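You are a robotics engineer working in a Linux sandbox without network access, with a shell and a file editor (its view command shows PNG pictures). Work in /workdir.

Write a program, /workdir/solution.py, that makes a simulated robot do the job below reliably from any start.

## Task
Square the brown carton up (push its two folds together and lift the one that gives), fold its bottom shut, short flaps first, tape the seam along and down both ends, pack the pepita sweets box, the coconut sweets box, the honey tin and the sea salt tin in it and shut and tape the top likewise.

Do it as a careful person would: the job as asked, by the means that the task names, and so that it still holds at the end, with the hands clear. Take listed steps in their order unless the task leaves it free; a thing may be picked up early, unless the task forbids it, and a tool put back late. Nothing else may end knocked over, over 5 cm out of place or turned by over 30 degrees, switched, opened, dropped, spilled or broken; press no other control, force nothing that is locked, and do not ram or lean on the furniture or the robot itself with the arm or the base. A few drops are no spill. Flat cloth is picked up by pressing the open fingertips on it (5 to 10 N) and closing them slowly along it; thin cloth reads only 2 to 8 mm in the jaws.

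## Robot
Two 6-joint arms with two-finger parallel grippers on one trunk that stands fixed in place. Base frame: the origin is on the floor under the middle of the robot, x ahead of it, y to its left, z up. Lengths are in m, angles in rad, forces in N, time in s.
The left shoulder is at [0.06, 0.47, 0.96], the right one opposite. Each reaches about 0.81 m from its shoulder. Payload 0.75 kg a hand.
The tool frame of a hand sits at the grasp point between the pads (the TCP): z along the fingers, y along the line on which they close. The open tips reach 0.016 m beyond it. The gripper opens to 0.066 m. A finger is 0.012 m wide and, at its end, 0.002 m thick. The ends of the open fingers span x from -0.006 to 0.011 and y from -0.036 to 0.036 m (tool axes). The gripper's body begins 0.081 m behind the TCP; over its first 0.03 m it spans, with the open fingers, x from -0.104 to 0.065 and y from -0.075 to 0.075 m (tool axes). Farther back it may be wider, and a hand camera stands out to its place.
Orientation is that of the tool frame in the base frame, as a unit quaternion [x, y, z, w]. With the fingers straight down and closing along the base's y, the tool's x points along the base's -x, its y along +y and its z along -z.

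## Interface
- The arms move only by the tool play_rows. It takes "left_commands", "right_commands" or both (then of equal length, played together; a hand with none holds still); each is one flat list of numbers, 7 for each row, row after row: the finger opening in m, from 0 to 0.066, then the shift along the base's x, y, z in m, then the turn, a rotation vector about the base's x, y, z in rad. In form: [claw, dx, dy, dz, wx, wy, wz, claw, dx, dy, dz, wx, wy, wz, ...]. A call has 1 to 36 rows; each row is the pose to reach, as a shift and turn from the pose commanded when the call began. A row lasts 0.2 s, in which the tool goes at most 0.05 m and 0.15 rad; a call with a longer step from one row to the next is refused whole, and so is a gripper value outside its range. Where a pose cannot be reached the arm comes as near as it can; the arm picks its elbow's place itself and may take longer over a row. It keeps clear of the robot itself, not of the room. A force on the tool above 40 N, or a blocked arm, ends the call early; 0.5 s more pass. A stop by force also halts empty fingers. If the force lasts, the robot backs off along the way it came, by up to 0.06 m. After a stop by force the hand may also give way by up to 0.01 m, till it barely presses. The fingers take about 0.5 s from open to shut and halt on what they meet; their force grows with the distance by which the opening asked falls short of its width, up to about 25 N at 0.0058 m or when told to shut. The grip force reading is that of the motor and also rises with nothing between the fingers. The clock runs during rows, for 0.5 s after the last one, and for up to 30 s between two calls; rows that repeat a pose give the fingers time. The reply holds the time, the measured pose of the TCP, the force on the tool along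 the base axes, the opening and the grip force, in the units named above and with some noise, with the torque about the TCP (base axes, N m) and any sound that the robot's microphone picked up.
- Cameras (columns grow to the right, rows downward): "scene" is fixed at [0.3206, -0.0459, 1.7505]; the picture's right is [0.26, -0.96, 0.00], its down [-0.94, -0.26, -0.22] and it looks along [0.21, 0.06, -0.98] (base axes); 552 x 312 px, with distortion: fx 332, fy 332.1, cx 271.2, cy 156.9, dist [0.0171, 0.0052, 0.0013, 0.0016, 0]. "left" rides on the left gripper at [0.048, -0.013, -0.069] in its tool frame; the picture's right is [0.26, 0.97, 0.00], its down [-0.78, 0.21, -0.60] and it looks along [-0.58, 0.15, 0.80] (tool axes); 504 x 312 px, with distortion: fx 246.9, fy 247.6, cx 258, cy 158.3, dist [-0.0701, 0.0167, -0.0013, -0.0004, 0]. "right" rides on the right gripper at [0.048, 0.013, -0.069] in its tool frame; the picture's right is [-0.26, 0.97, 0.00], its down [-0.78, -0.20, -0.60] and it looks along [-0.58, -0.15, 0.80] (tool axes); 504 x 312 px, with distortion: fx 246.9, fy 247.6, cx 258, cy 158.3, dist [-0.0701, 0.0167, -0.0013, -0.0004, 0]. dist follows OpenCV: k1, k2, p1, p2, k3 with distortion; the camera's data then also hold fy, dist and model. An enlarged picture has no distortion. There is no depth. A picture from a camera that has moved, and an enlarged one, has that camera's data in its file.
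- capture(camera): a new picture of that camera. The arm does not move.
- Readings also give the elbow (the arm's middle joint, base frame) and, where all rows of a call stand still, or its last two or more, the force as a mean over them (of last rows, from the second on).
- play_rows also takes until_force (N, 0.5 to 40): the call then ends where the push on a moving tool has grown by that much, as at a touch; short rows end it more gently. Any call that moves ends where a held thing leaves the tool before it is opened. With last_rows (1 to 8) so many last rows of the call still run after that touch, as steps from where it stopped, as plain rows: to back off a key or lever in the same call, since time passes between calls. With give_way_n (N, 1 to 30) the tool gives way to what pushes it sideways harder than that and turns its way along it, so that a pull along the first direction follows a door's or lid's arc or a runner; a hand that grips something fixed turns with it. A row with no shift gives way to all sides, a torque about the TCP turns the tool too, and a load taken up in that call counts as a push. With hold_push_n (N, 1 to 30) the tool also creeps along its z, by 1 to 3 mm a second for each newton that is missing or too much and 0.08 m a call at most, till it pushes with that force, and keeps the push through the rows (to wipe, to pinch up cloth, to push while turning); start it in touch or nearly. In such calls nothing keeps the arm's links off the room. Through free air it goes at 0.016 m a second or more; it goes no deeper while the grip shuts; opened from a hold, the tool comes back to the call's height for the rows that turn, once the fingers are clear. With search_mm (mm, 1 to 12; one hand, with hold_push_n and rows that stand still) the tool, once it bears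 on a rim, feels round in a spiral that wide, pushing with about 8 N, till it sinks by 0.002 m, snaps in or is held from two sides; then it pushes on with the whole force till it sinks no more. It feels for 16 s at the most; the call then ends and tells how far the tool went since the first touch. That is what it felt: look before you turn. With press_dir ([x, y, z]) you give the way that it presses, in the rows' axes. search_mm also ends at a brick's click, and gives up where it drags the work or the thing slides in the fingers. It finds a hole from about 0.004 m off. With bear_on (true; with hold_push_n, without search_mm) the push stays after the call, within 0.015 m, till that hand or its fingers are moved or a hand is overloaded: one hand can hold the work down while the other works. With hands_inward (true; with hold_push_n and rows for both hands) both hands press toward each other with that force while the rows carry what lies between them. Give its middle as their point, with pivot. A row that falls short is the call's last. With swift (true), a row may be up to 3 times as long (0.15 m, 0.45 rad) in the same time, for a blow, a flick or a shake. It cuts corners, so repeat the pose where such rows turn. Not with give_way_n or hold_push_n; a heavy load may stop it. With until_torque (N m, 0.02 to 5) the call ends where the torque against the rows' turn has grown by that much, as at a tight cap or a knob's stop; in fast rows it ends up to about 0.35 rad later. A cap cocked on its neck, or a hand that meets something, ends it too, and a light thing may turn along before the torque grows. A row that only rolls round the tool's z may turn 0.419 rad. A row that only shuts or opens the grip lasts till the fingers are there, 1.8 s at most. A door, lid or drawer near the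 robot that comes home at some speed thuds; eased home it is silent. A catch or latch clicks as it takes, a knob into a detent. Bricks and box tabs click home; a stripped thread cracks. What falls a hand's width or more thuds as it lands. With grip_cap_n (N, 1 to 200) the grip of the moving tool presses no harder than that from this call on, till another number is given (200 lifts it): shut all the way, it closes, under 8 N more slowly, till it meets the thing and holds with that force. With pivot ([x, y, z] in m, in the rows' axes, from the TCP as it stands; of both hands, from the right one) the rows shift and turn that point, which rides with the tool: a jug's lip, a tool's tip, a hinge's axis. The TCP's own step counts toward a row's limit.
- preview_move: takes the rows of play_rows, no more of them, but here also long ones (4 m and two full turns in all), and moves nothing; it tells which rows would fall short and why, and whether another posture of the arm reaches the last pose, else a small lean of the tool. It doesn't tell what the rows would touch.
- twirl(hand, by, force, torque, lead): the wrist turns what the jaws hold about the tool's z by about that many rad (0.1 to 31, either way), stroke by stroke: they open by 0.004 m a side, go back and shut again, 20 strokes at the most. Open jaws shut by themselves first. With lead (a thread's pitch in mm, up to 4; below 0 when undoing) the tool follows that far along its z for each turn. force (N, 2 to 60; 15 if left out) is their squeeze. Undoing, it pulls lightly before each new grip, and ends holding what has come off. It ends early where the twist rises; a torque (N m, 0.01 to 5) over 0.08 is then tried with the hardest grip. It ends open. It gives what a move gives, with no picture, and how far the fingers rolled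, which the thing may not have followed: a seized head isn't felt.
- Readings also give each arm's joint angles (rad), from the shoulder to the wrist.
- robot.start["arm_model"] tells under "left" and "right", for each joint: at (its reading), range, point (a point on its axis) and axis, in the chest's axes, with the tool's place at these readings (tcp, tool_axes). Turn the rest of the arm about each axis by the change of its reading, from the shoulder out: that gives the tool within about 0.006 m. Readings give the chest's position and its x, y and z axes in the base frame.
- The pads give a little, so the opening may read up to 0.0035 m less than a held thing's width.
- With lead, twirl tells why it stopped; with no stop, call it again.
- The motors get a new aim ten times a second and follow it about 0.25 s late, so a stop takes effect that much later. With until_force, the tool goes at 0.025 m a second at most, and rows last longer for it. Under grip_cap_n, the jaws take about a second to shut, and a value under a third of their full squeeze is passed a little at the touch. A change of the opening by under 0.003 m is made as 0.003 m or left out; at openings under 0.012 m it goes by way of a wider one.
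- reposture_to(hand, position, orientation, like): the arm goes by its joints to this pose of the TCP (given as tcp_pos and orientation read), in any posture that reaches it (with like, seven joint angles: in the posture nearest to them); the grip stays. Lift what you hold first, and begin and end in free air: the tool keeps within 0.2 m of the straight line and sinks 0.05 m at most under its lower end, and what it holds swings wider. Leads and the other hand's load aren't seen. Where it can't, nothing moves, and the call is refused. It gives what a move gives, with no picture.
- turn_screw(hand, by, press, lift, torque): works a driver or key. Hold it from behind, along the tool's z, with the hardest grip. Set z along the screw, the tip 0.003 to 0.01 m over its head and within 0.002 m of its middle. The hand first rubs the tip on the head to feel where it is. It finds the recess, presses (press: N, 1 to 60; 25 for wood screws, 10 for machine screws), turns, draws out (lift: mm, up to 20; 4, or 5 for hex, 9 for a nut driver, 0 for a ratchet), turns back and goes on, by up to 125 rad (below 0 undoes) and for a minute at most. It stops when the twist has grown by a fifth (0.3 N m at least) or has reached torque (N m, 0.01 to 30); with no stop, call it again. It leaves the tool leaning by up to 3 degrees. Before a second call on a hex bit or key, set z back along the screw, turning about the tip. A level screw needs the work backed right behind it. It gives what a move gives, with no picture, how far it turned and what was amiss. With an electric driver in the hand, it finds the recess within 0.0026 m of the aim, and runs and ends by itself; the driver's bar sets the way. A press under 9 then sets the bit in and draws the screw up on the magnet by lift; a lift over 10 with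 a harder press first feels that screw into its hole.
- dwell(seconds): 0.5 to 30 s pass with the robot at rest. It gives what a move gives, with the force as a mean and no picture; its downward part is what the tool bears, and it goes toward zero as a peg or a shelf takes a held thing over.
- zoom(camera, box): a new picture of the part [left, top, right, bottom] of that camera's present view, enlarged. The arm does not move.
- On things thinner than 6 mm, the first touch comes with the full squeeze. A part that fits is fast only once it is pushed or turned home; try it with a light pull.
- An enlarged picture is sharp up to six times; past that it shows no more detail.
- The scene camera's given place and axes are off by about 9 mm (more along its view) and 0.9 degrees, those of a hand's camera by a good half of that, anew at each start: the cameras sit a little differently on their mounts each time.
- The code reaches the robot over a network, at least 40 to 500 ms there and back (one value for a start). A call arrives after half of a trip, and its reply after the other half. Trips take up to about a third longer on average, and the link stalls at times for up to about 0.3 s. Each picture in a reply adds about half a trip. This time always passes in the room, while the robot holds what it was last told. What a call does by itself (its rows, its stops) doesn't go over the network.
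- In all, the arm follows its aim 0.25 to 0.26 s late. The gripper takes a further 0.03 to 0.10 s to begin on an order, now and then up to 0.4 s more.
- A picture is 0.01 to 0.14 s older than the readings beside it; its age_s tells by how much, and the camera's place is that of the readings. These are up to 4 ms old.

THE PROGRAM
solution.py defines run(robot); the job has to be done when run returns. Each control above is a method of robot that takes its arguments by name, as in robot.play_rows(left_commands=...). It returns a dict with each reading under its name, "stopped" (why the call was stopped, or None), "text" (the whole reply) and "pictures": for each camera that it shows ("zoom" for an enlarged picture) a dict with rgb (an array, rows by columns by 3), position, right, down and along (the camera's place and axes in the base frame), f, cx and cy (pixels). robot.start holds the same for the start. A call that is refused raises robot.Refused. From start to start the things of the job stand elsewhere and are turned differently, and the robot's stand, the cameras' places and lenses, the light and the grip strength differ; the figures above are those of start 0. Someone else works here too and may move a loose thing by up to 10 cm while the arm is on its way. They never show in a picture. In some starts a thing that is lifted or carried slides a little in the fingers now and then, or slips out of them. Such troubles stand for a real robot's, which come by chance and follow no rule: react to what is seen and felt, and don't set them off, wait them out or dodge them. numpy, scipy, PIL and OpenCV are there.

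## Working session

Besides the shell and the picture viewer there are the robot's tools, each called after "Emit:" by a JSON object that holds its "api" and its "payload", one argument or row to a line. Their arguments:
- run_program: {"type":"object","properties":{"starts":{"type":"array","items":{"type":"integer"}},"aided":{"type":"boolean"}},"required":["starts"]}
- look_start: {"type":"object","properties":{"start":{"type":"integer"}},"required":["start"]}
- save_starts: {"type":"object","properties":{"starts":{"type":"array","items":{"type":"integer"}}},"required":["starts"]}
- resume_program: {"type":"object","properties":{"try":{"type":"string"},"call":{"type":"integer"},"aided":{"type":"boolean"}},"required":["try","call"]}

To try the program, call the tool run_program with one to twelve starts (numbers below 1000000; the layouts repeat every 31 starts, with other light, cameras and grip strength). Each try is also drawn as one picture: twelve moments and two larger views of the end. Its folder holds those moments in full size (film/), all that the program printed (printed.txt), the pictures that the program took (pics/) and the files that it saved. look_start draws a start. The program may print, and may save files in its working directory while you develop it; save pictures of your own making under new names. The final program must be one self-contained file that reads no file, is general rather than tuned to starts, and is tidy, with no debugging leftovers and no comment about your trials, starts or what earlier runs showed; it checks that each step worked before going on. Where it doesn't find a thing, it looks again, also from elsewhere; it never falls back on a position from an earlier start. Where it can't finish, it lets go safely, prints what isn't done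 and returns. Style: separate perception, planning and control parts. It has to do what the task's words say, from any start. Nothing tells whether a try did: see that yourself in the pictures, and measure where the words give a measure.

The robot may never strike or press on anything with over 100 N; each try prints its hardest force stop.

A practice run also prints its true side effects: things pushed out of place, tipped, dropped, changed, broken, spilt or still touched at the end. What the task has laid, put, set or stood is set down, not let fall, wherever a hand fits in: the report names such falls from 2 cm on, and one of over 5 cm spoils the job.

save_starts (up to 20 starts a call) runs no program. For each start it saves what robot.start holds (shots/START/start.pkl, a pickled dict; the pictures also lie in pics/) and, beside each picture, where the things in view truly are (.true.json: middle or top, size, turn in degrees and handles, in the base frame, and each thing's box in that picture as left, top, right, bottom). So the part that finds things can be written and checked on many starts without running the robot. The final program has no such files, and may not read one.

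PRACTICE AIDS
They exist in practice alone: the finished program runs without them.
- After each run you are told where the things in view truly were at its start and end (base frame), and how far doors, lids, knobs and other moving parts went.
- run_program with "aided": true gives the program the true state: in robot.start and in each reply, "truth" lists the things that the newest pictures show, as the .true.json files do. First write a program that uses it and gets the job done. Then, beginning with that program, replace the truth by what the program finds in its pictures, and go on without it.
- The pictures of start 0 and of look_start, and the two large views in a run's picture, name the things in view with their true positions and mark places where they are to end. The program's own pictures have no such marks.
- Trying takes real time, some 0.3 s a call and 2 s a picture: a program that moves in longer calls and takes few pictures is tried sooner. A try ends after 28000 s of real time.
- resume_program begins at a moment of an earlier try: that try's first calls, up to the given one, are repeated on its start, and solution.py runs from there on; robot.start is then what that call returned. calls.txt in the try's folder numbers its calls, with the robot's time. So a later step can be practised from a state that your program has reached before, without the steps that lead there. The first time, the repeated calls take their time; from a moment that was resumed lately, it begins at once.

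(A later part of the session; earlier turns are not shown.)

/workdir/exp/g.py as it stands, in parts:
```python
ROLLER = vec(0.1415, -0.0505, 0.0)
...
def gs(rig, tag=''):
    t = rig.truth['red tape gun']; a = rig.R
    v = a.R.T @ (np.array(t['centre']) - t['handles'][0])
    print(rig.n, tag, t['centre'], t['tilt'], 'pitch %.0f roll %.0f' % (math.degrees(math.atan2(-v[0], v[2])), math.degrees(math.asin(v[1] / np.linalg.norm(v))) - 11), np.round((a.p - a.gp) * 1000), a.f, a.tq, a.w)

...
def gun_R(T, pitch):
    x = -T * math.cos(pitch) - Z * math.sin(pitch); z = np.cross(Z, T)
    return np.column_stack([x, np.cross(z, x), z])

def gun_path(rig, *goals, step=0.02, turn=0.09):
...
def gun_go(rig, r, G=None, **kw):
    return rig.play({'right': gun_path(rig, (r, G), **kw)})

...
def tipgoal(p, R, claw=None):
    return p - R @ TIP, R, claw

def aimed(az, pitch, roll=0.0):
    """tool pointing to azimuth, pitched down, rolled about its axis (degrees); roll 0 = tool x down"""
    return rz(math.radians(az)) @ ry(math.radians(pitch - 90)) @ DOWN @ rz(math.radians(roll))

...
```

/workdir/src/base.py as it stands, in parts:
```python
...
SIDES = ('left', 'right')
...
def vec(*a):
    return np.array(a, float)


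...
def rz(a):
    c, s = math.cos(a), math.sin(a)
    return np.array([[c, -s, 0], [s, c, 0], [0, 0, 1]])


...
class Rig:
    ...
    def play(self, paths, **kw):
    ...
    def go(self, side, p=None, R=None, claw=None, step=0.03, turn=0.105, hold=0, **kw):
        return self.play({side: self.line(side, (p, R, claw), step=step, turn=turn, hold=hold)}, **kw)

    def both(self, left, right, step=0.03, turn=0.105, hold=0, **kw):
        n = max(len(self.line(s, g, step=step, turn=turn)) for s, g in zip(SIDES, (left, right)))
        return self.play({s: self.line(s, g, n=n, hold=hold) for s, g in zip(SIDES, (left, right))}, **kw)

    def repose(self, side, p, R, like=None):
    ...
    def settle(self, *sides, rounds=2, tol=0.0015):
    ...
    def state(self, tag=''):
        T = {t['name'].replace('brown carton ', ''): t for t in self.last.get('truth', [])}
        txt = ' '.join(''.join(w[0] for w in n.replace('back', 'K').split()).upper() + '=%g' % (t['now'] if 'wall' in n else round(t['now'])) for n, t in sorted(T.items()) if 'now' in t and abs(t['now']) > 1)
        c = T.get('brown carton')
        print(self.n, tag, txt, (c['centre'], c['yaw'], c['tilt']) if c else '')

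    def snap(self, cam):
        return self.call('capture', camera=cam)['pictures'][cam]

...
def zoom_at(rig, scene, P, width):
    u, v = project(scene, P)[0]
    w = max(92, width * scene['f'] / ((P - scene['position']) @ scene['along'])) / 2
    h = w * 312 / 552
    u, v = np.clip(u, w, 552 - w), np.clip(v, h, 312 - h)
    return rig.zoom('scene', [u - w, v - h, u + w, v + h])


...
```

```bash
cd /workdir
cat > exp/e21.py <<'E'

def cs(rig, tag=''):
    rig.snap('scene') if 'inside' not in [t['name'].replace('brown carton ', '') for t in rig.last['truth']] else None
    T = rig.truth
    print(rig.n, tag, T['back wall']['centre'], T['back wall']['axis'], T['back wall']['now'], rig.L.f, rig.R.f)

def main(rig):
    sc = rig.mem['sc']; c, C = rig.mem['c']; T = -C[:, 0]
    rig.go('left', rig.L.gp + vec(0.05, 0.12, 0.05))
    g, G, h = rig.mem['gun0']
    r0 = g + G @ ROLLER
    rig.play({'right': gun_path(rig, (c + C @ vec(-0.15, -0.02, 0.05), gun_R(T, 0.6)), (c + C @ vec(0.05, -0.2, 0.05), gun_R(T, 0.6)), (r0 + Z * 0.15, G), (r0 + Z * 0.03, G))}); gs(rig)
    gun_go(rig, r0 - Z * 0.002, step=0.006); gs(rig)
    rig.R.load = None
    rig.go('right', claw=0.05, hold=2); gs(rig)
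    rig.go('right', rig.R.gp + Z * 0.15); gs(rig)
    rig.snap('scene')
    t = rig.truth['inside']; c, C = np.array(t['top']), rz(math.radians(t['yaw'])); c[2] = 0.9035 - 0.08
    def hands(c, gap, turn):
        return tipgoal(c + C @ vec(0, 0.0738 + gap, 0), C @ aimed(-90, 8, 90 - turn), 0.0), tipgoal(c + C @ vec(0, -0.0738 - gap, 0), C @ aimed(90, 8, -90 + turn), 0.0)
    for s, k in zip(SIDES, (0, 1)):
        rig.repose(s, *hands(c + Z * 0.08, 0.04, 0)[k][:2], vec(0, 0, 1.5, 0, -1, 0))
    rig.both(*hands(c, 0.025, 0)); rig.settle(*SIDES); cs(rig)
    rig.both(*hands(c, -0.008, 0), step=0.006); cs(rig)
    rig.both(*hands(c + Z * 0.07, -0.008, 0), step=0.012); cs(rig)
    for a in (60, 120, 180):
        rig.both(*hands(c + Z * 0.07, -0.008, a)); cs(rig, a)
    c1 = vec(0.45, -0.1, 0.81)
    rig.both(*hands(c1 + Z * 0.04, -0.008, 180), step=0.012); cs(rig)
    rig.both(*hands(c1 - Z * 0.002, -0.008, 180), step=0.008); cs(rig)
    rig.both(*hands(c1, 0.03, 180), step=0.008); cs(rig)
    rig.both(*hands(c1 + Z * 0.12, 0.05, 180)); rig.state()
    zoom_at(rig, sc, c1, 0.6)
E
tools/mk exp/e21.py exp/g.py 42:220; tools/dry 42:220 v 2>&1 | grep -E 'lean|Err|MOCK|dry|line'
```

```text
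221 right leans by 0.07
225 right leans by 0.07
dry ok: 22 calls, 42 s
```

```bash
cd /workdir && ls && cat src/base.py
```

```text
__pycache__
exp
pics
runs
shots
solution.py
src
start0
tools
import math
import pickle
import numpy as np
import cv2
from scipy.spatial.transform import Rotation as Rot
np.set_printoptions(precision=4, suppress=True, linewidth=200)

OPEN = 0.066
SIDES = ('left', 'right')
SIGN = {'left': -1.0, 'right': 1.0}
SHOULDER = {'left': np.array([0.06, 0.47, 0.96]), 'right': np.array([0.06, -0.47, 0.96])}
Q_LO = np.array([-3.054, -1.815, 0.035, -3.054, -1.833, -3.054])
Q_HI = np.array([3.054, 1.222, 3.107, 3.054, 2.199, 3.054])
X, Y, Z = np.eye(3)


def vec(*a):
    return np.array(a, float)


def unit(v):
    return np.asarray(v, float) / np.linalg.norm(v)


def rotv(w):
    return Rot.from_rotvec(w).as_matrix()


def logr(R):
    return Rot.from_matrix(R).as_rotvec()


def rx(a):
    c, s = math.cos(a), math.sin(a)
    return np.array([[1, 0, 0], [0, c, -s], [0, s, c]])


def ry(a):
    c, s = math.cos(a), math.sin(a)
    return np.array([[c, 0, s], [0, 1, 0], [-s, 0, c]])


def rz(a):
    c, s = math.cos(a), math.sin(a)
    return np.array([[c, -s, 0], [s, c, 0], [0, 0, 1]])


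def tool(z, x=None, y=None):
    z = unit(z)
    if x is not None:
        y = unit(np.cross(z, x))
    else:
        y = unit(y - z * (z @ y))
    return np.column_stack([np.cross(y, z), y, z])


DOWN = tool(-Z, x=-X)


def fk(side, q):
    s = SIGN[side]
    R = rz(s * q[0]) @ ry(q[1])
    elbow = SHOULDER[side] + R @ vec(0.0595, 0, 0.3)
    R = R @ ry(q[2])
    wrist = elbow + R[:, 2] * 0.3
    R = R @ rz(s * q[3]) @ ry(q[4]) @ rz(s * q[5])
    return wrist + R[:, 2] * 0.1998, R, elbow, wrist


def ik(side, p, R):
    s = SIGN[side]
    w = p - R[:, 2] * 0.1998 - SHOULDER[side]
    yaw = math.atan2(w[1], w[0])
    r, d = math.hypot(w[0], w[1]), np.linalg.norm(w)
    a, off = math.hypot(0.0595, 0.3), math.atan2(0.0595, 0.3)
    c = (d * d - a * a - 0.09) / (0.6 * a)
    if abs(c) > 1:
        return []
    bend = math.acos(c)
    q1 = math.atan2(r, w[2]) - math.atan2(0.3 * math.sin(bend), a + 0.3 * c) - off
    q2 = bend + off
    M = (rz(yaw) @ ry(q1 + q2)).T @ R
    out = []
    for k in (1, -1):
        q4 = k * math.acos(np.clip(M[2, 2], -1, 1))
        q3 = math.atan2(k * M[1, 2], k * M[0, 2])
        q5 = math.atan2(k * M[2, 1], -k * M[2, 0])
        out.append(vec(s * yaw, q1, q2, s * q3, q4, s * q5))
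    return out


def chain(side, q):
    s = SIGN[side]
    R0 = rz(s * q[0]); R2 = R0 @ ry(q[1] + q[2]); R3 = R2 @ rz(s * q[3])
    p, R, e, w = fk(side, q)
    return np.array([SHOULDER[side]] * 2 + [e, w, w, w]), np.array([s * Z, R0[:, 1], R0[:, 1], s * R2[:, 2], R3[:, 1], s * R[:, 2]]), p, R


def wrap(a):
    return (a + math.pi) % (2 * math.pi) - math.pi


def follow(side, poses, q0, point=np.zeros(3)):
    """joint path along tool poses and its worst orientation error; the forearm roll is chosen over the whole path"""
    grid = np.linspace(-3.0, 3.0, 121)
    cost, roll, back, exact = None, None, [], []
    for p, R in poses:
        qs = ik(side, p, R)
        if not qs or (qs[0][:3] < Q_LO[:3] + 0.03).any() or (qs[0][:3] > Q_HI[:3] - 0.03).any():
            raise ValueError('%s out of reach %s' % (side, p))
        q = qs[0]
        d = grid - q[3]
        bend = np.arctan2(math.sin(q[4]) * np.cos(d), math.cos(q[4]))
        turn = wrap(q[5] - np.arctan2(np.sin(d) * math.cos(q[4]), np.cos(d)))
        own = np.maximum(np.abs(math.sin(q[4]) * np.sin(d)) - 0.026 * math.sin(q[4]), 0) ** 2
        own[(np.abs(turn) > 3.0) | (bend < Q_LO[4] + 0.04) | (bend > Q_HI[4] - 0.04)] = np.inf
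        if cost is None:
            step = grid - q0[3]
            cost = own + np.where((np.abs(step) > 0.36) | (np.abs(turn - q0[5]) > 0.8), np.inf, 1e-3 * step ** 2)
        else:
            step = grid[:, None] - grid
            total = cost + np.where((np.abs(step) > 0.31) | (np.abs(turn[:, None] - roll) > 0.8), np.inf, 1e-3 * step ** 2)
            back.append(total.argmin(1))
            cost = own + total.min(1)
        roll = turn
        exact.append((qs, bend, turn))
    k = int(cost.argmin())
    if not np.isfinite(cost[k]):
        raise ValueError('%s wrist limit' % side)
    path, worst = [], 0.0
    for i in range(len(poses) - 1, -1, -1):
        (qs, bend, turn), (p, R) = exact[i], poses[i]
        q = min(qs, key=lambda v: abs(v[3] - grid[k]))
        if abs(q[3] - grid[k]) > 0.052:
            q = vec(*q[:3], grid[k], bend[k], turn[k])
            for _ in range(6):
                P, A, p1, R1 = chain(side, q)
                at = p1 + R1 @ point
                J = np.vstack([np.cross(A, at - P).T * 100, A.T])
                J[:, 3] = 0
                miss = logr(R @ R1.T)
                q = q + np.linalg.lstsq(J, np.r_[(p + R @ point - at) * 100, miss], rcond=None)[0]
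            worst = max(worst, np.linalg.norm(miss))
        path.append(q)
        if i:
            k = back[i - 1][k]
    return path[::-1], worst


SAG = vec(14, 2.6, 2.85, 12.4, 7.3, 10) * 1e-3
DRAG = vec(5, 10.3, 7, 3.2, 2.5, 5) * 1e-3


def sag(side, q, load=None):
    P, A, p, R = chain(side, q)
    ms = [(0.8, P[1] * 0.3 + P[2] * 0.7, 2), (0.75, P[2] * 0.4 + P[3] * 0.6, 3), (0.8, p + R @ vec(-0.018, 0, -0.105), 6)]
    if load:
        ms.append((load[0], p + R @ load[1], 6))
    t = np.zeros(6)
    for m, c, k in ms:
        t[:k] += (np.cross(c - P[:k], -Z * 9.81 * m) * A[:k]).sum(1)
    return t * SAG


class Arm:
    def __init__(self, side):
        self.side = side
        self.h = np.zeros(6)
        self.bias = np.zeros(6)
        self.load = None
        self.point = np.zeros(3)

    def read(self, r):
        s = self.side
        self.p = np.array(r[s + '_tcp_pos'])
        self.R = Rot.from_quat(r[s + '_orientation']).as_matrix()
        self.f = np.array(r[s + '_wrist_force'])
        self.tq = np.array(r[s + '_ft_torque'])
        self.w = r[s + '_grip_width']
        self.gf = r[s + '_grip_force']
        self.q = np.delete(np.array(r[s + '_joint angles']), 2)

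    def sync(self):
        self.cp, self.cR = self.p.copy(), self.R.copy()
        self.gp, self.gR, self.gq = self.p.copy(), self.R.copy(), self.q.copy()

    def solve(self, p, R):
        qs = ik(self.side, p, R)
        if not qs:
            raise ValueError('%s out of reach %s' % (self.side, p))
        q = min(qs, key=lambda v: np.abs(v - self.gq).sum())
        if (q < Q_LO + 0.02).any() or (q > Q_HI - 0.02).any() or np.abs(q - self.gq).max() > 1.2:
            raise ValueError('%s joint limit %s from %s' % (self.side, q, self.gq))
        return q

    def aim(self, p, R, q):
        self.h = np.clip(self.h + (q - self.gq) / 0.003, -1, 1)
        self.bias = self.bias * math.exp(-np.abs(q - self.gq).max() / 0.15)
        self.gp, self.gR, self.gq = p, R, q
        return fk(self.side, q - sag(self.side, q, self.load) + DRAG * self.h + self.bias)[:2]

    STATE = ('claw', 'cp', 'cR', 'gp', 'gR', 'gq', 'h', 'bias', 'load')


class Rig:
    def __init__(self, robot):
        self.robot = robot
        self.log = []
        self.arm = {s: Arm(s) for s in SIDES}
        self.L, self.R = self.arm['left'], self.arm['right']
        self.truth = {}
        self.n = RESUME['n'] if RESUME else 0
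        self.mem = {}
        self.take('start', {}, robot.start)
        if 'left_tcp_pos' not in robot.start:
            self.call('dwell', seconds=0.5)
        for a in self.arm.values():
            a.sync()
            a.claw = min(OPEN, a.w) if a.gf < 2 else 0.0
        if RESUME:
            self.mem, self.truth = RESUME['mem'], {**RESUME['alltruth'], **self.truth}
            for s, a in self.arm.items():
                a.__dict__.update(zip(Arm.STATE, RESUME['cmd'][s]))
        else:
            self.mem['sc'] = {k: v for k, v in robot.start['pictures']['scene'].items() if k != 'rgb'}

    def take(self, name, kw, r):
        if 'left_tcp_pos' in r:
            for a in self.arm.values():
                a.read(r)
        for t in r.get('truth', []):
            self.truth[t['name'].replace('brown carton ', '')] = t
        e = {k: v for k, v in r.items() if k != 'pictures'}
        e['cams'] = {c: {k: v for k, v in p.items() if k != 'rgb'} for c, p in r['pictures'].items()}
        e['name'], e['kw'], e['n'] = name, kw, self.n
        self.log.append(e)
        self.last = r

    def call(self, name, **kw):
        if name != 'play_rows':
            self.mark()
        r = getattr(self.robot, name)(**kw)
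        self.n += 1
        self.take(name, kw, r)
        return r

    def mark(self):
        if hasattr(self.L, 'claw'):
            self.log[-1].update(pickle.loads(pickle.dumps(dict(mem=self.mem, alltruth=self.truth, cmd={s: tuple(getattr(a, k) for k in Arm.STATE) for s, a in self.arm.items()}))))

    def save(self):
        self.mark()
        pickle.dump(self.log, open('log.pkl', 'wb'))

    def play(self, paths, **kw):
        n = max(len(p) for p in paths.values())
        paths = {s: list(p) + [p[-1]] * (n - len(p)) for s, p in paths.items()}
        for s, path in paths.items():
            a = self.arm[s]
            qs, worst = follow(s, [g[1:] for g in path], a.gq, a.point)
            if worst > 0.03: print(self.n, s, 'leans by %.2f' % worst)
            if worst > 0.3: raise ValueError('%s wrist' % s)
            paths[s] = [g + (q,) for g, q in zip(path, qs)]
        for i in range(0, n, 36):
            self.mark()
            args = {}
            for s, path in paths.items():
                a = self.arm[s]
                rows = []
                for claw, p, R, q in path[i:i + 36]:
                    p, R = a.aim(p, R, q)
                    rows += [float(claw)] + list(map(float, p - a.cp)) + list(map(float, logr(R @ a.cR.T)))
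                args[s + '_commands'] = rows
                a.claw, a.cp, a.cR = claw, p, R
            r = self.call('play_rows', **args, **kw)
            if r['stopped']:
                for s in paths:
                    self.arm[s].sync()
                print(self.n, 'STOP', r['stopped'])
                return False
        return True

    def line(self, side, *goals, step=0.03, turn=0.105, hold=0, n=None):
        a = self.arm[side]
        c0, p0, R0 = a.claw, a.gp, a.gR
        out = []
        for g in goals:
            p1, R1, c1 = (list(g) + [None, None])[:3]
            p1 = p0 if p1 is None else np.array(p1, float)
            R1 = R0 if R1 is None else R1
            c1 = c0 if c1 is None else c1
            w = logr(R1 @ R0.T)
            k = n or max(1, math.ceil(np.linalg.norm(p1 - p0) / step), math.ceil(np.linalg.norm(w) / turn))
            out += [(c1, p0 + (p1 - p0) * i / k, rotv(w * i / k) @ R0) for i in range(1, k + 1)]
            c0, p0, R0 = c1, p1, R1
        return out + [out[-1]] * hold

    def go(self, side, p=None, R=None, claw=None, step=0.03, turn=0.105, hold=0, **kw):
        return self.play({side: self.line(side, (p, R, claw), step=step, turn=turn, hold=hold)}, **kw)

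    def both(self, left, right, step=0.03, turn=0.105, hold=0, **kw):
        n = max(len(self.line(s, g, step=step, turn=turn)) for s, g in zip(SIDES, (left, right)))
        return self.play({s: self.line(s, g, n=n, hold=hold) for s, g in zip(SIDES, (left, right))}, **kw)

    def repose(self, side, p, R, like=None):
        a = self.arm[side]
        like = a.q if like is None else like
        q = min([v for v in ik(side, p, R) if (v > Q_LO).all() and (v < Q_HI).all()], key=lambda v: np.abs(v - like).sum())
        h = np.sign(q - a.q)
        cp, cR = fk(side, q - sag(side, q, a.load) + DRAG * h)[:2]
        r = self.call('reposture_to', hand=side, position=[float(v) for v in cp], orientation=[float(v) for v in Rot.from_matrix(cR).as_quat()], like=[float(v) for v in np.insert(q, 2, 0)])
        a.cp, a.cR, a.gp, a.gR, a.gq, a.h, a.bias = cp, cR, np.array(p, float), R, q, h, np.zeros(6)
        if r['stopped']:
            print('STOP', r['stopped']); a.sync()

    def settle(self, *sides, rounds=2, tol=0.0015):
        for _ in range(rounds):
            paths = {}
            for s in sides:
                a = self.arm[s]
                if np.linalg.norm(a.gp - a.p) > tol:
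                    e = a.gq - a.solve(a.p, a.R)
                    a.bias = a.bias + np.clip(e, -0.03, 0.03) * 0.8
                    a.h = np.clip(a.h + e / 0.004, -1, 1)
                    paths[s] = [(a.claw, a.gp, a.gR)]
            if not paths:
                return
            self.play(paths)

    def touch(self, side, d, force=4.0, step=0.003, most=0.04):
        a = self.arm[side]
        f0 = a.f.copy()
        for i in range(int(most / step)):
            self.go(side, a.gp + d * step)
            if (f0 - a.f) @ d > force:
                return a.p.copy()
        print('no touch')
        return a.p.copy()

    def state(self, tag=''):
        T = {t['name'].replace('brown carton ', ''): t for t in self.last.get('truth', [])}
        txt = ' '.join(''.join(w[0] for w in n.replace('back', 'K').split()).upper() + '=%g' % (t['now'] if 'wall' in n else round(t['now'])) for n, t in sorted(T.items()) if 'now' in t and abs(t['now']) > 1)
        c = T.get('brown carton')
        print(self.n, tag, txt, (c['centre'], c['yaw'], c['tilt']) if c else '')

    def snap(self, cam):
        return self.call('capture', camera=cam)['pictures'][cam]

    def zoom(self, cam, box):
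        return self.call('zoom', camera=cam, box=[int(round(b)) for b in box])['pictures']['zoom']

    def show(self, tag='', sides=SIDES):
        for s in sides:
            a = self.arm[s]
            print(self.n, tag, s[0], 'p', a.p, 'err mm', np.round((a.p - a.gp) * 1000, 1), 'deg', np.round(np.degrees(logr(a.R @ a.gR.T)), 1), 'F', a.f, 'w', a.w, a.gf, 'q', np.round(a.q, 2))


def project(pic, P):
    P = np.atleast_2d(P) - pic['position']
    x, y, z = P @ pic['right'], P @ pic['down'], P @ pic['along']
    x, y = x / z, y / z
    if pic.get('dist') is not None:
        k1, k2, p1, p2, k3 = pic['dist']
        r2 = x * x + y * y
        g = 1 + k1 * r2 + k2 * r2 ** 2 + k3 * r2 ** 3
        x, y = x * g + 2 * p1 * x * y + p2 * (r2 + 2 * x * x), y * g + p1 * (r2 + 2 * y * y) + 2 * p2 * x * y
    return np.column_stack([pic['f'] * x + pic['cx'], pic.get('fy', pic['f']) * y + pic['cy']])


def zoom_at(rig, scene, P, width):
    u, v = project(scene, P)[0]
    w = max(92, width * scene['f'] / ((P - scene['position']) @ scene['along'])) / 2
    h = w * 312 / 552
    u, v = np.clip(u, w, 552 - w), np.clip(v, h, 312 - h)
    return rig.zoom('scene', [u - w, v - h, u + w, v + h])


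CAM_P = {'left': vec(0.048, -0.013, -0.069), 'right': vec(0.048, 0.013, -0.069)}
CAM_A = {'left': unit([-0.58, 0.15, 0.80]), 'right': unit([-0.58, -0.15, 0.80])}


def run(robot):
    rig = Rig(robot)
    try:
        main(rig)
    finally:
        rig.save()


def hand_zoom(rig, side, P, half=45):
    pic = rig.snap(side)
    u, v = project(pic, P)[0]
    h = half * 312 / 504
    u, v = np.clip(u, half, 504 - half), np.clip(v, h, 312 - h)
    return rig.zoom(side, [u - half, v - h, u + half, v + h])
```

```bash
cd /workdir && cat exp/g.py && cat exp/e21.py && cat tools/mk tools/dry tools/last
```

```text
ROLLER = vec(0.1415, -0.0505, 0.0)

def gunframe(rig):
    t = rig.truth['red tape gun']
    return np.array(t['centre']), rz(math.radians(t['yaw'])), np.array(t['handles'][0])

def frame(rig):
    t = rig.truth['brown carton']
    c = np.array(t['centre']); c[2] = 0.73
    return c, rz(math.radians(t['yaw'] + 90))

def gs(rig, tag=''):
    t = rig.truth['red tape gun']; a = rig.R
    v = a.R.T @ (np.array(t['centre']) - t['handles'][0])
    print(rig.n, tag, t['centre'], t['tilt'], 'pitch %.0f roll %.0f' % (math.degrees(math.atan2(-v[0], v[2])), math.degrees(math.asin(v[1] / np.linalg.norm(v))) - 11), np.round((a.p - a.gp) * 1000), a.f, a.tq, a.w)

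def gun_hand(rig, roller, G):
    """tool pose for a roller position and gun orientation"""
    p, R = rig.mem['grip']
    return roller + G @ (p - ROLLER), G @ R

def gun_R(T, pitch):
    x = -T * math.cos(pitch) - Z * math.sin(pitch); z = np.cross(Z, T)
    return np.column_stack([x, np.cross(z, x), z])

def gun_path(rig, *goals, step=0.02, turn=0.09):
    p, R = rig.mem['grip']
    G0 = rig.R.gR @ R.T; r0 = rig.R.gp - G0 @ (p - ROLLER)
    out = []
    for r1, G1 in goals:
        G1 = G0 if G1 is None else G1
        w = logr(G1 @ G0.T)
        k = max(1, math.ceil(np.linalg.norm(r1 - r0) / step), math.ceil(np.linalg.norm(w) / turn))
        out += [(0.0,) + gun_hand(rig, r0 + (r1 - r0) * i / k, rotv(w * i / k) @ G0) for i in range(1, k + 1)]
        r0, G0 = r1, G1
    return out

def gun_go(rig, r, G=None, **kw):
    return rig.play({'right': gun_path(rig, (r, G), **kw)})

TIP = vec(0.002, 0, 0.016)

def tipgoal(p, R, claw=None):
    return p - R @ TIP, R, claw

def aimed(az, pitch, roll=0.0):
    """tool pointing to azimuth, pitched down, rolled about its axis (degrees); roll 0 = tool x down"""
    return rz(math.radians(az)) @ ry(math.radians(pitch - 90)) @ DOWN @ rz(math.radians(roll))

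def centre(rig):
    T = {t['name'].replace('brown carton ', ''): t for t in rig.last['truth']}
    f, b = np.array(T['brown carton']['centre']), np.array(T['back wall']['centre'])
    return (f + b) / 2, rz(math.radians(T['brown carton']['yaw'] + 90))

def branch(side, poses, now):
    best = []
    for q0 in ik(side, *poses[0][:2]):
        q, ok = q0, True
        for g in poses:
            qs = ik(side, *g[:2])
            if not qs: raise ValueError('out of reach %s' % g[0])
            n = min(qs, key=lambda v: abs(v - q).sum())
            ok &= bool((n > Q_LO + 0.03).all() and (n < Q_HI - 0.03).all() and abs(n - q).max() < 1.5); q = n
        if ok: best.append(q0)
    return min(best, key=lambda v: abs(v - now).sum())

def true_gun(rig):
    g0, G0, h0 = rig.mem['gun0']
    t = rig.truth['red tape gun']
    G = rig.R.R @ rig.mem['grip'][1].T
    a, b = unit(G @ G0.T @ (h0 - g0)), unit(np.array(t['handles'][0]) - t['centre'])
    G = rotv(np.cross(a, b)) @ G
    return np.array(t['centre']) + G @ ROLLER, G

def gun_aim(rig):
    p, R = rig.mem['grip']
    G = rig.R.gR @ R.T
    return rig.R.gp - G @ (p - ROLLER), G

def gst(rig, tag=''):
    r, G = true_gun(rig); c, C = rig.mem['c']
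    print(rig.n, tag, 'roller', np.round(C.T @ (r - c) * 1000), 'aim', np.round(C.T @ (gun_aim(rig)[0] - c) * 1000), 'pitch %.0f' % math.degrees(math.atan2(-G[2, 0], G[2, 1])), 'axis', np.round(C.T @ G[:, 2], 2)[[0, 2]], rig.R.f, rig.L.f, rig.truth['inside']['top'], [rig.truth[k + ' bottom flap']['now'] for k in ('front', 'back')], {k: v for k, v in rig.last.items() if 'heard' in k} or '')

def look(rig, side, eye, at, half=None):
    a = rig.arm[side]; d = unit(at - eye); best = []
    B = tool(vec(-0.33, CAM_A[side][1] * 0.5, 0.94), x=X)
    if a.claw < 0.06: rig.go(side, claw=OPEN)
    for k in range(24):
        R = tool(d, x=-Z + 0.01 * X) @ rz(k * math.pi / 12) @ B.T
        p = eye - R @ CAM_P[side]
        for q in ik(side, p, R):
            if (q > Q_LO + 0.1).all() and (q < Q_HI - 0.1).all() and q[2] > 0.5: best.append((abs(q - a.q).sum(), k, p, R, q))
    _, _, p, R, q = min(best, key=lambda v: v[0])
    rig.repose(side, p, R, q)
    return hand_zoom(rig, side, at, half) if half else rig.snap(side)

def cs(rig, tag=''):
    rig.snap('scene') if 'inside' not in [t['name'].replace('brown carton ', '') for t in rig.last['truth']] else None
    T = rig.truth
    print(rig.n, tag, T['back wall']['centre'], T['back wall']['axis'], T['back wall']['now'], rig.L.f, rig.R.f)

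def main(rig):
    sc = rig.mem['sc']; c, C = rig.mem['c']; T = -C[:, 0]
    rig.go('left', rig.L.gp + vec(0.05, 0.12, 0.05))
    g, G, h = rig.mem['gun0']
    r0 = g + G @ ROLLER
    rig.play({'right': gun_path(rig, (c + C @ vec(-0.15, -0.02, 0.05), gun_R(T, 0.6)), (c + C @ vec(0.05, -0.2, 0.05), gun_R(T, 0.6)), (r0 + Z * 0.15, G), (r0 + Z * 0.03, G))}); gs(rig)
    gun_go(rig, r0 - Z * 0.002, step=0.006); gs(rig)
    rig.R.load = None
    rig.go('right', claw=0.05, hold=2); gs(rig)
    rig.go('right', rig.R.gp + Z * 0.15); gs(rig)
    rig.snap('scene')
    t = rig.truth['inside']; c, C = np.array(t['top']), rz(math.radians(t['yaw'])); c[2] = 0.9035 - 0.08
    def hands(c, gap, turn):
        return tipgoal(c + C @ vec(0, 0.0738 + gap, 0), C @ aimed(-90, 8, 90 - turn), 0.0), tipgoal(c + C @ vec(0, -0.0738 - gap, 0), C @ aimed(90, 8, -90 + turn), 0.0)
    for s, k in zip(SIDES, (0, 1)):
        rig.repose(s, *hands(c + Z * 0.08, 0.04, 0)[k][:2], vec(0, 0, 1.5, 0, -1, 0))
    rig.both(*hands(c, 0.025, 0)); rig.settle(*SIDES); cs(rig)
    rig.both(*hands(c, -0.008, 0), step=0.006); cs(rig)
    rig.both(*hands(c + Z * 0.07, -0.008, 0), step=0.012); cs(rig)
    for a in (60, 120, 180):
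        rig.both(*hands(c + Z * 0.07, -0.008, a)); cs(rig, a)
    c1 = vec(0.45, -0.1, 0.81)
    rig.both(*hands(c1 + Z * 0.04, -0.008, 180), step=0.012); cs(rig)
    rig.both(*hands(c1 - Z * 0.002, -0.008, 180), step=0.008); cs(rig)
    rig.both(*hands(c1, 0.03, 180), step=0.008); cs(rig)
    rig.both(*hands(c1 + Z * 0.12, 0.05, 180)); rig.state()
    zoom_at(rig, sc, c1, 0.6)
#!/usr/bin/env python3
"""mk exp.py [lib.py ...] [run:call]  -> solution.py"""
import sys, glob, pickle, base64, zlib, py_compile, os
os.chdir('/workdir')
files = [a for a in sys.argv[1:] if a.endswith('.py')]
res = [a for a in sys.argv[1:] if ':' in a]
head = 'RESUME = None\n'
if res:
    run, n = res[0].split(':')
    d = glob.glob('runs/%03d_*' % int(run))[0]
    e = [e for e in pickle.load(open(d + '/log.pkl', 'rb')) if e['n'] == int(n)][0]
    blob = base64.b64encode(zlib.compress(pickle.dumps({k: e[k] for k in ('mem', 'alltruth', 'cmd', 'n')})))
    head = 'import pickle, base64, zlib\nRESUME = pickle.loads(zlib.decompress(base64.b64decode(%r)))\n' % blob
open('solution.py', 'w').write(head + ''.join(open(f).read() for f in ['src/base.py'] + files[1:] + files[:1]))
py_compile.compile('solution.py', doraise=True)
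#!/usr/bin/env python3
"""dry START | dry run:call  -- run solution.py on a kinematic mock (catches reach/python errors)"""
import sys, pickle, runpy, os, io, contextlib
exec(open('/workdir/tools/util.py').read())
a = sys.argv[1]
class Mock:
    class Refused(Exception): pass
    def __init__(s):
        if ':' in a:
            run_, n = map(int, a.split(':'))
            log = load(run_); e = [e for e in log if e['n'] == n][0]
            st = int(rundir(run_).split('start')[-1])
            s.r = dict(e['rd']); s.r['truth'] = list(e['alltruth'].values()) if 'alltruth' in e else []
        else:
            st = int(a)
        s0 = pickle.load(open('/workdir/shots/%d/start.pkl' % (st if os.path.exists('/workdir/shots/%d' % st) else 0), 'rb'))
        if ':' not in a:
            s.r = dict(s0); s.r['truth'] = json.load(open('/workdir/shots/%d/pics/000_scene.true.json' % st))['things']
        s.pics = s0['pictures']; s.r['pictures'] = s.pics; s.r['stopped'] = None
        s.start = dict(s.r); s.t = 0; s.n = 0
        s.c = {k: (np.array(s.r[k + '_tcp_pos']), Rot.from_quat(s.r[k + '_orientation']).as_matrix()) for k in SIDES}
        if ':' in a and 'cmd' in e: s.c = {k: e['cmd'][k][1:3] for k in SIDES}
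    def put(s, k, p, R, like=None):
        q0 = np.delete(s.r[k + '_joint angles'] if like is None else like, 2)
        qs = ik(k, p, R)
        if not qs: print('MOCK unreachable command', k, p, file=sys.stderr); return
        q = min(qs, key=lambda v: abs(v - q0).sum()); q = q + sag(k, q)
        p2, R2 = fk(k, q)[:2]
        s.r[k + '_tcp_pos'], s.r[k + '_orientation'], s.r[k + '_joint angles'] = p2, Rot.from_matrix(R2).as_quat(), np.insert(q, 2, 0)
    def out(s, **p):
        s.n += 1
        return {**s.r, 'pictures': p}
    def play_rows(s, **kw):
        for k in SIDES:
            if k + '_commands' in kw:
                rows = np.reshape(kw[k + '_commands'], (-1, 7)); p0, R0 = s.c[k]; prev = np.zeros(7); m = 3 if kw.get('swift') else 1
                for r in rows:
                    if np.linalg.norm((r - prev)[1:4]) > 0.05 * m or np.linalg.norm(logr(rotv(r[4:]) @ rotv(prev[4:]).T)) > 0.15 * m: print('MOCK long row in call', s.n + 1, k, r - prev, file=sys.stderr)
                    prev = r; s.c[k] = p0 + r[1:4], rotv(r[4:]) @ R0; s.put(k, *s.c[k]); s.r[k + '_grip_width'] = r[0]
        s.t += 0.5 + 0.2 * len(rows)
        return s.out()
    def reposture_to(s, hand, position, orientation, like=None):
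        s.c[hand] = np.array(position), Rot.from_quat(orientation).as_matrix(); s.put(hand, *s.c[hand], like); s.t += 2; return s.out()
    def dwell(s, seconds): s.t += seconds; return s.out()
    def capture(s, camera): s.t += 1; return s.out(**{camera: s.pics[camera]})
    def zoom(s, camera, box): s.t += 1; return s.out(zoom=s.pics[camera])
os.makedirs('/tmp/dry', exist_ok=True); os.chdir('/tmp/dry')
m = Mock()
with contextlib.redirect_stdout(sys.stdout if len(sys.argv) > 2 else io.StringIO()):
    runpy.run_path('/workdir/solution.py')['run'](m)
print('dry ok: %d calls, %.0f s' % (m.n, m.t))
#!/bin/bash
# last [cols scale [from]]: montage of newest run's pictures
cd /workdir; d=$(ls -d runs/* | tail -1); tools/mont.py /tmp/a.png ${1:-3} ${2:-1} $(ls $d/pics/*.png | grep -v 000_ | tail -n ${3:-12}); echo $d; date
```

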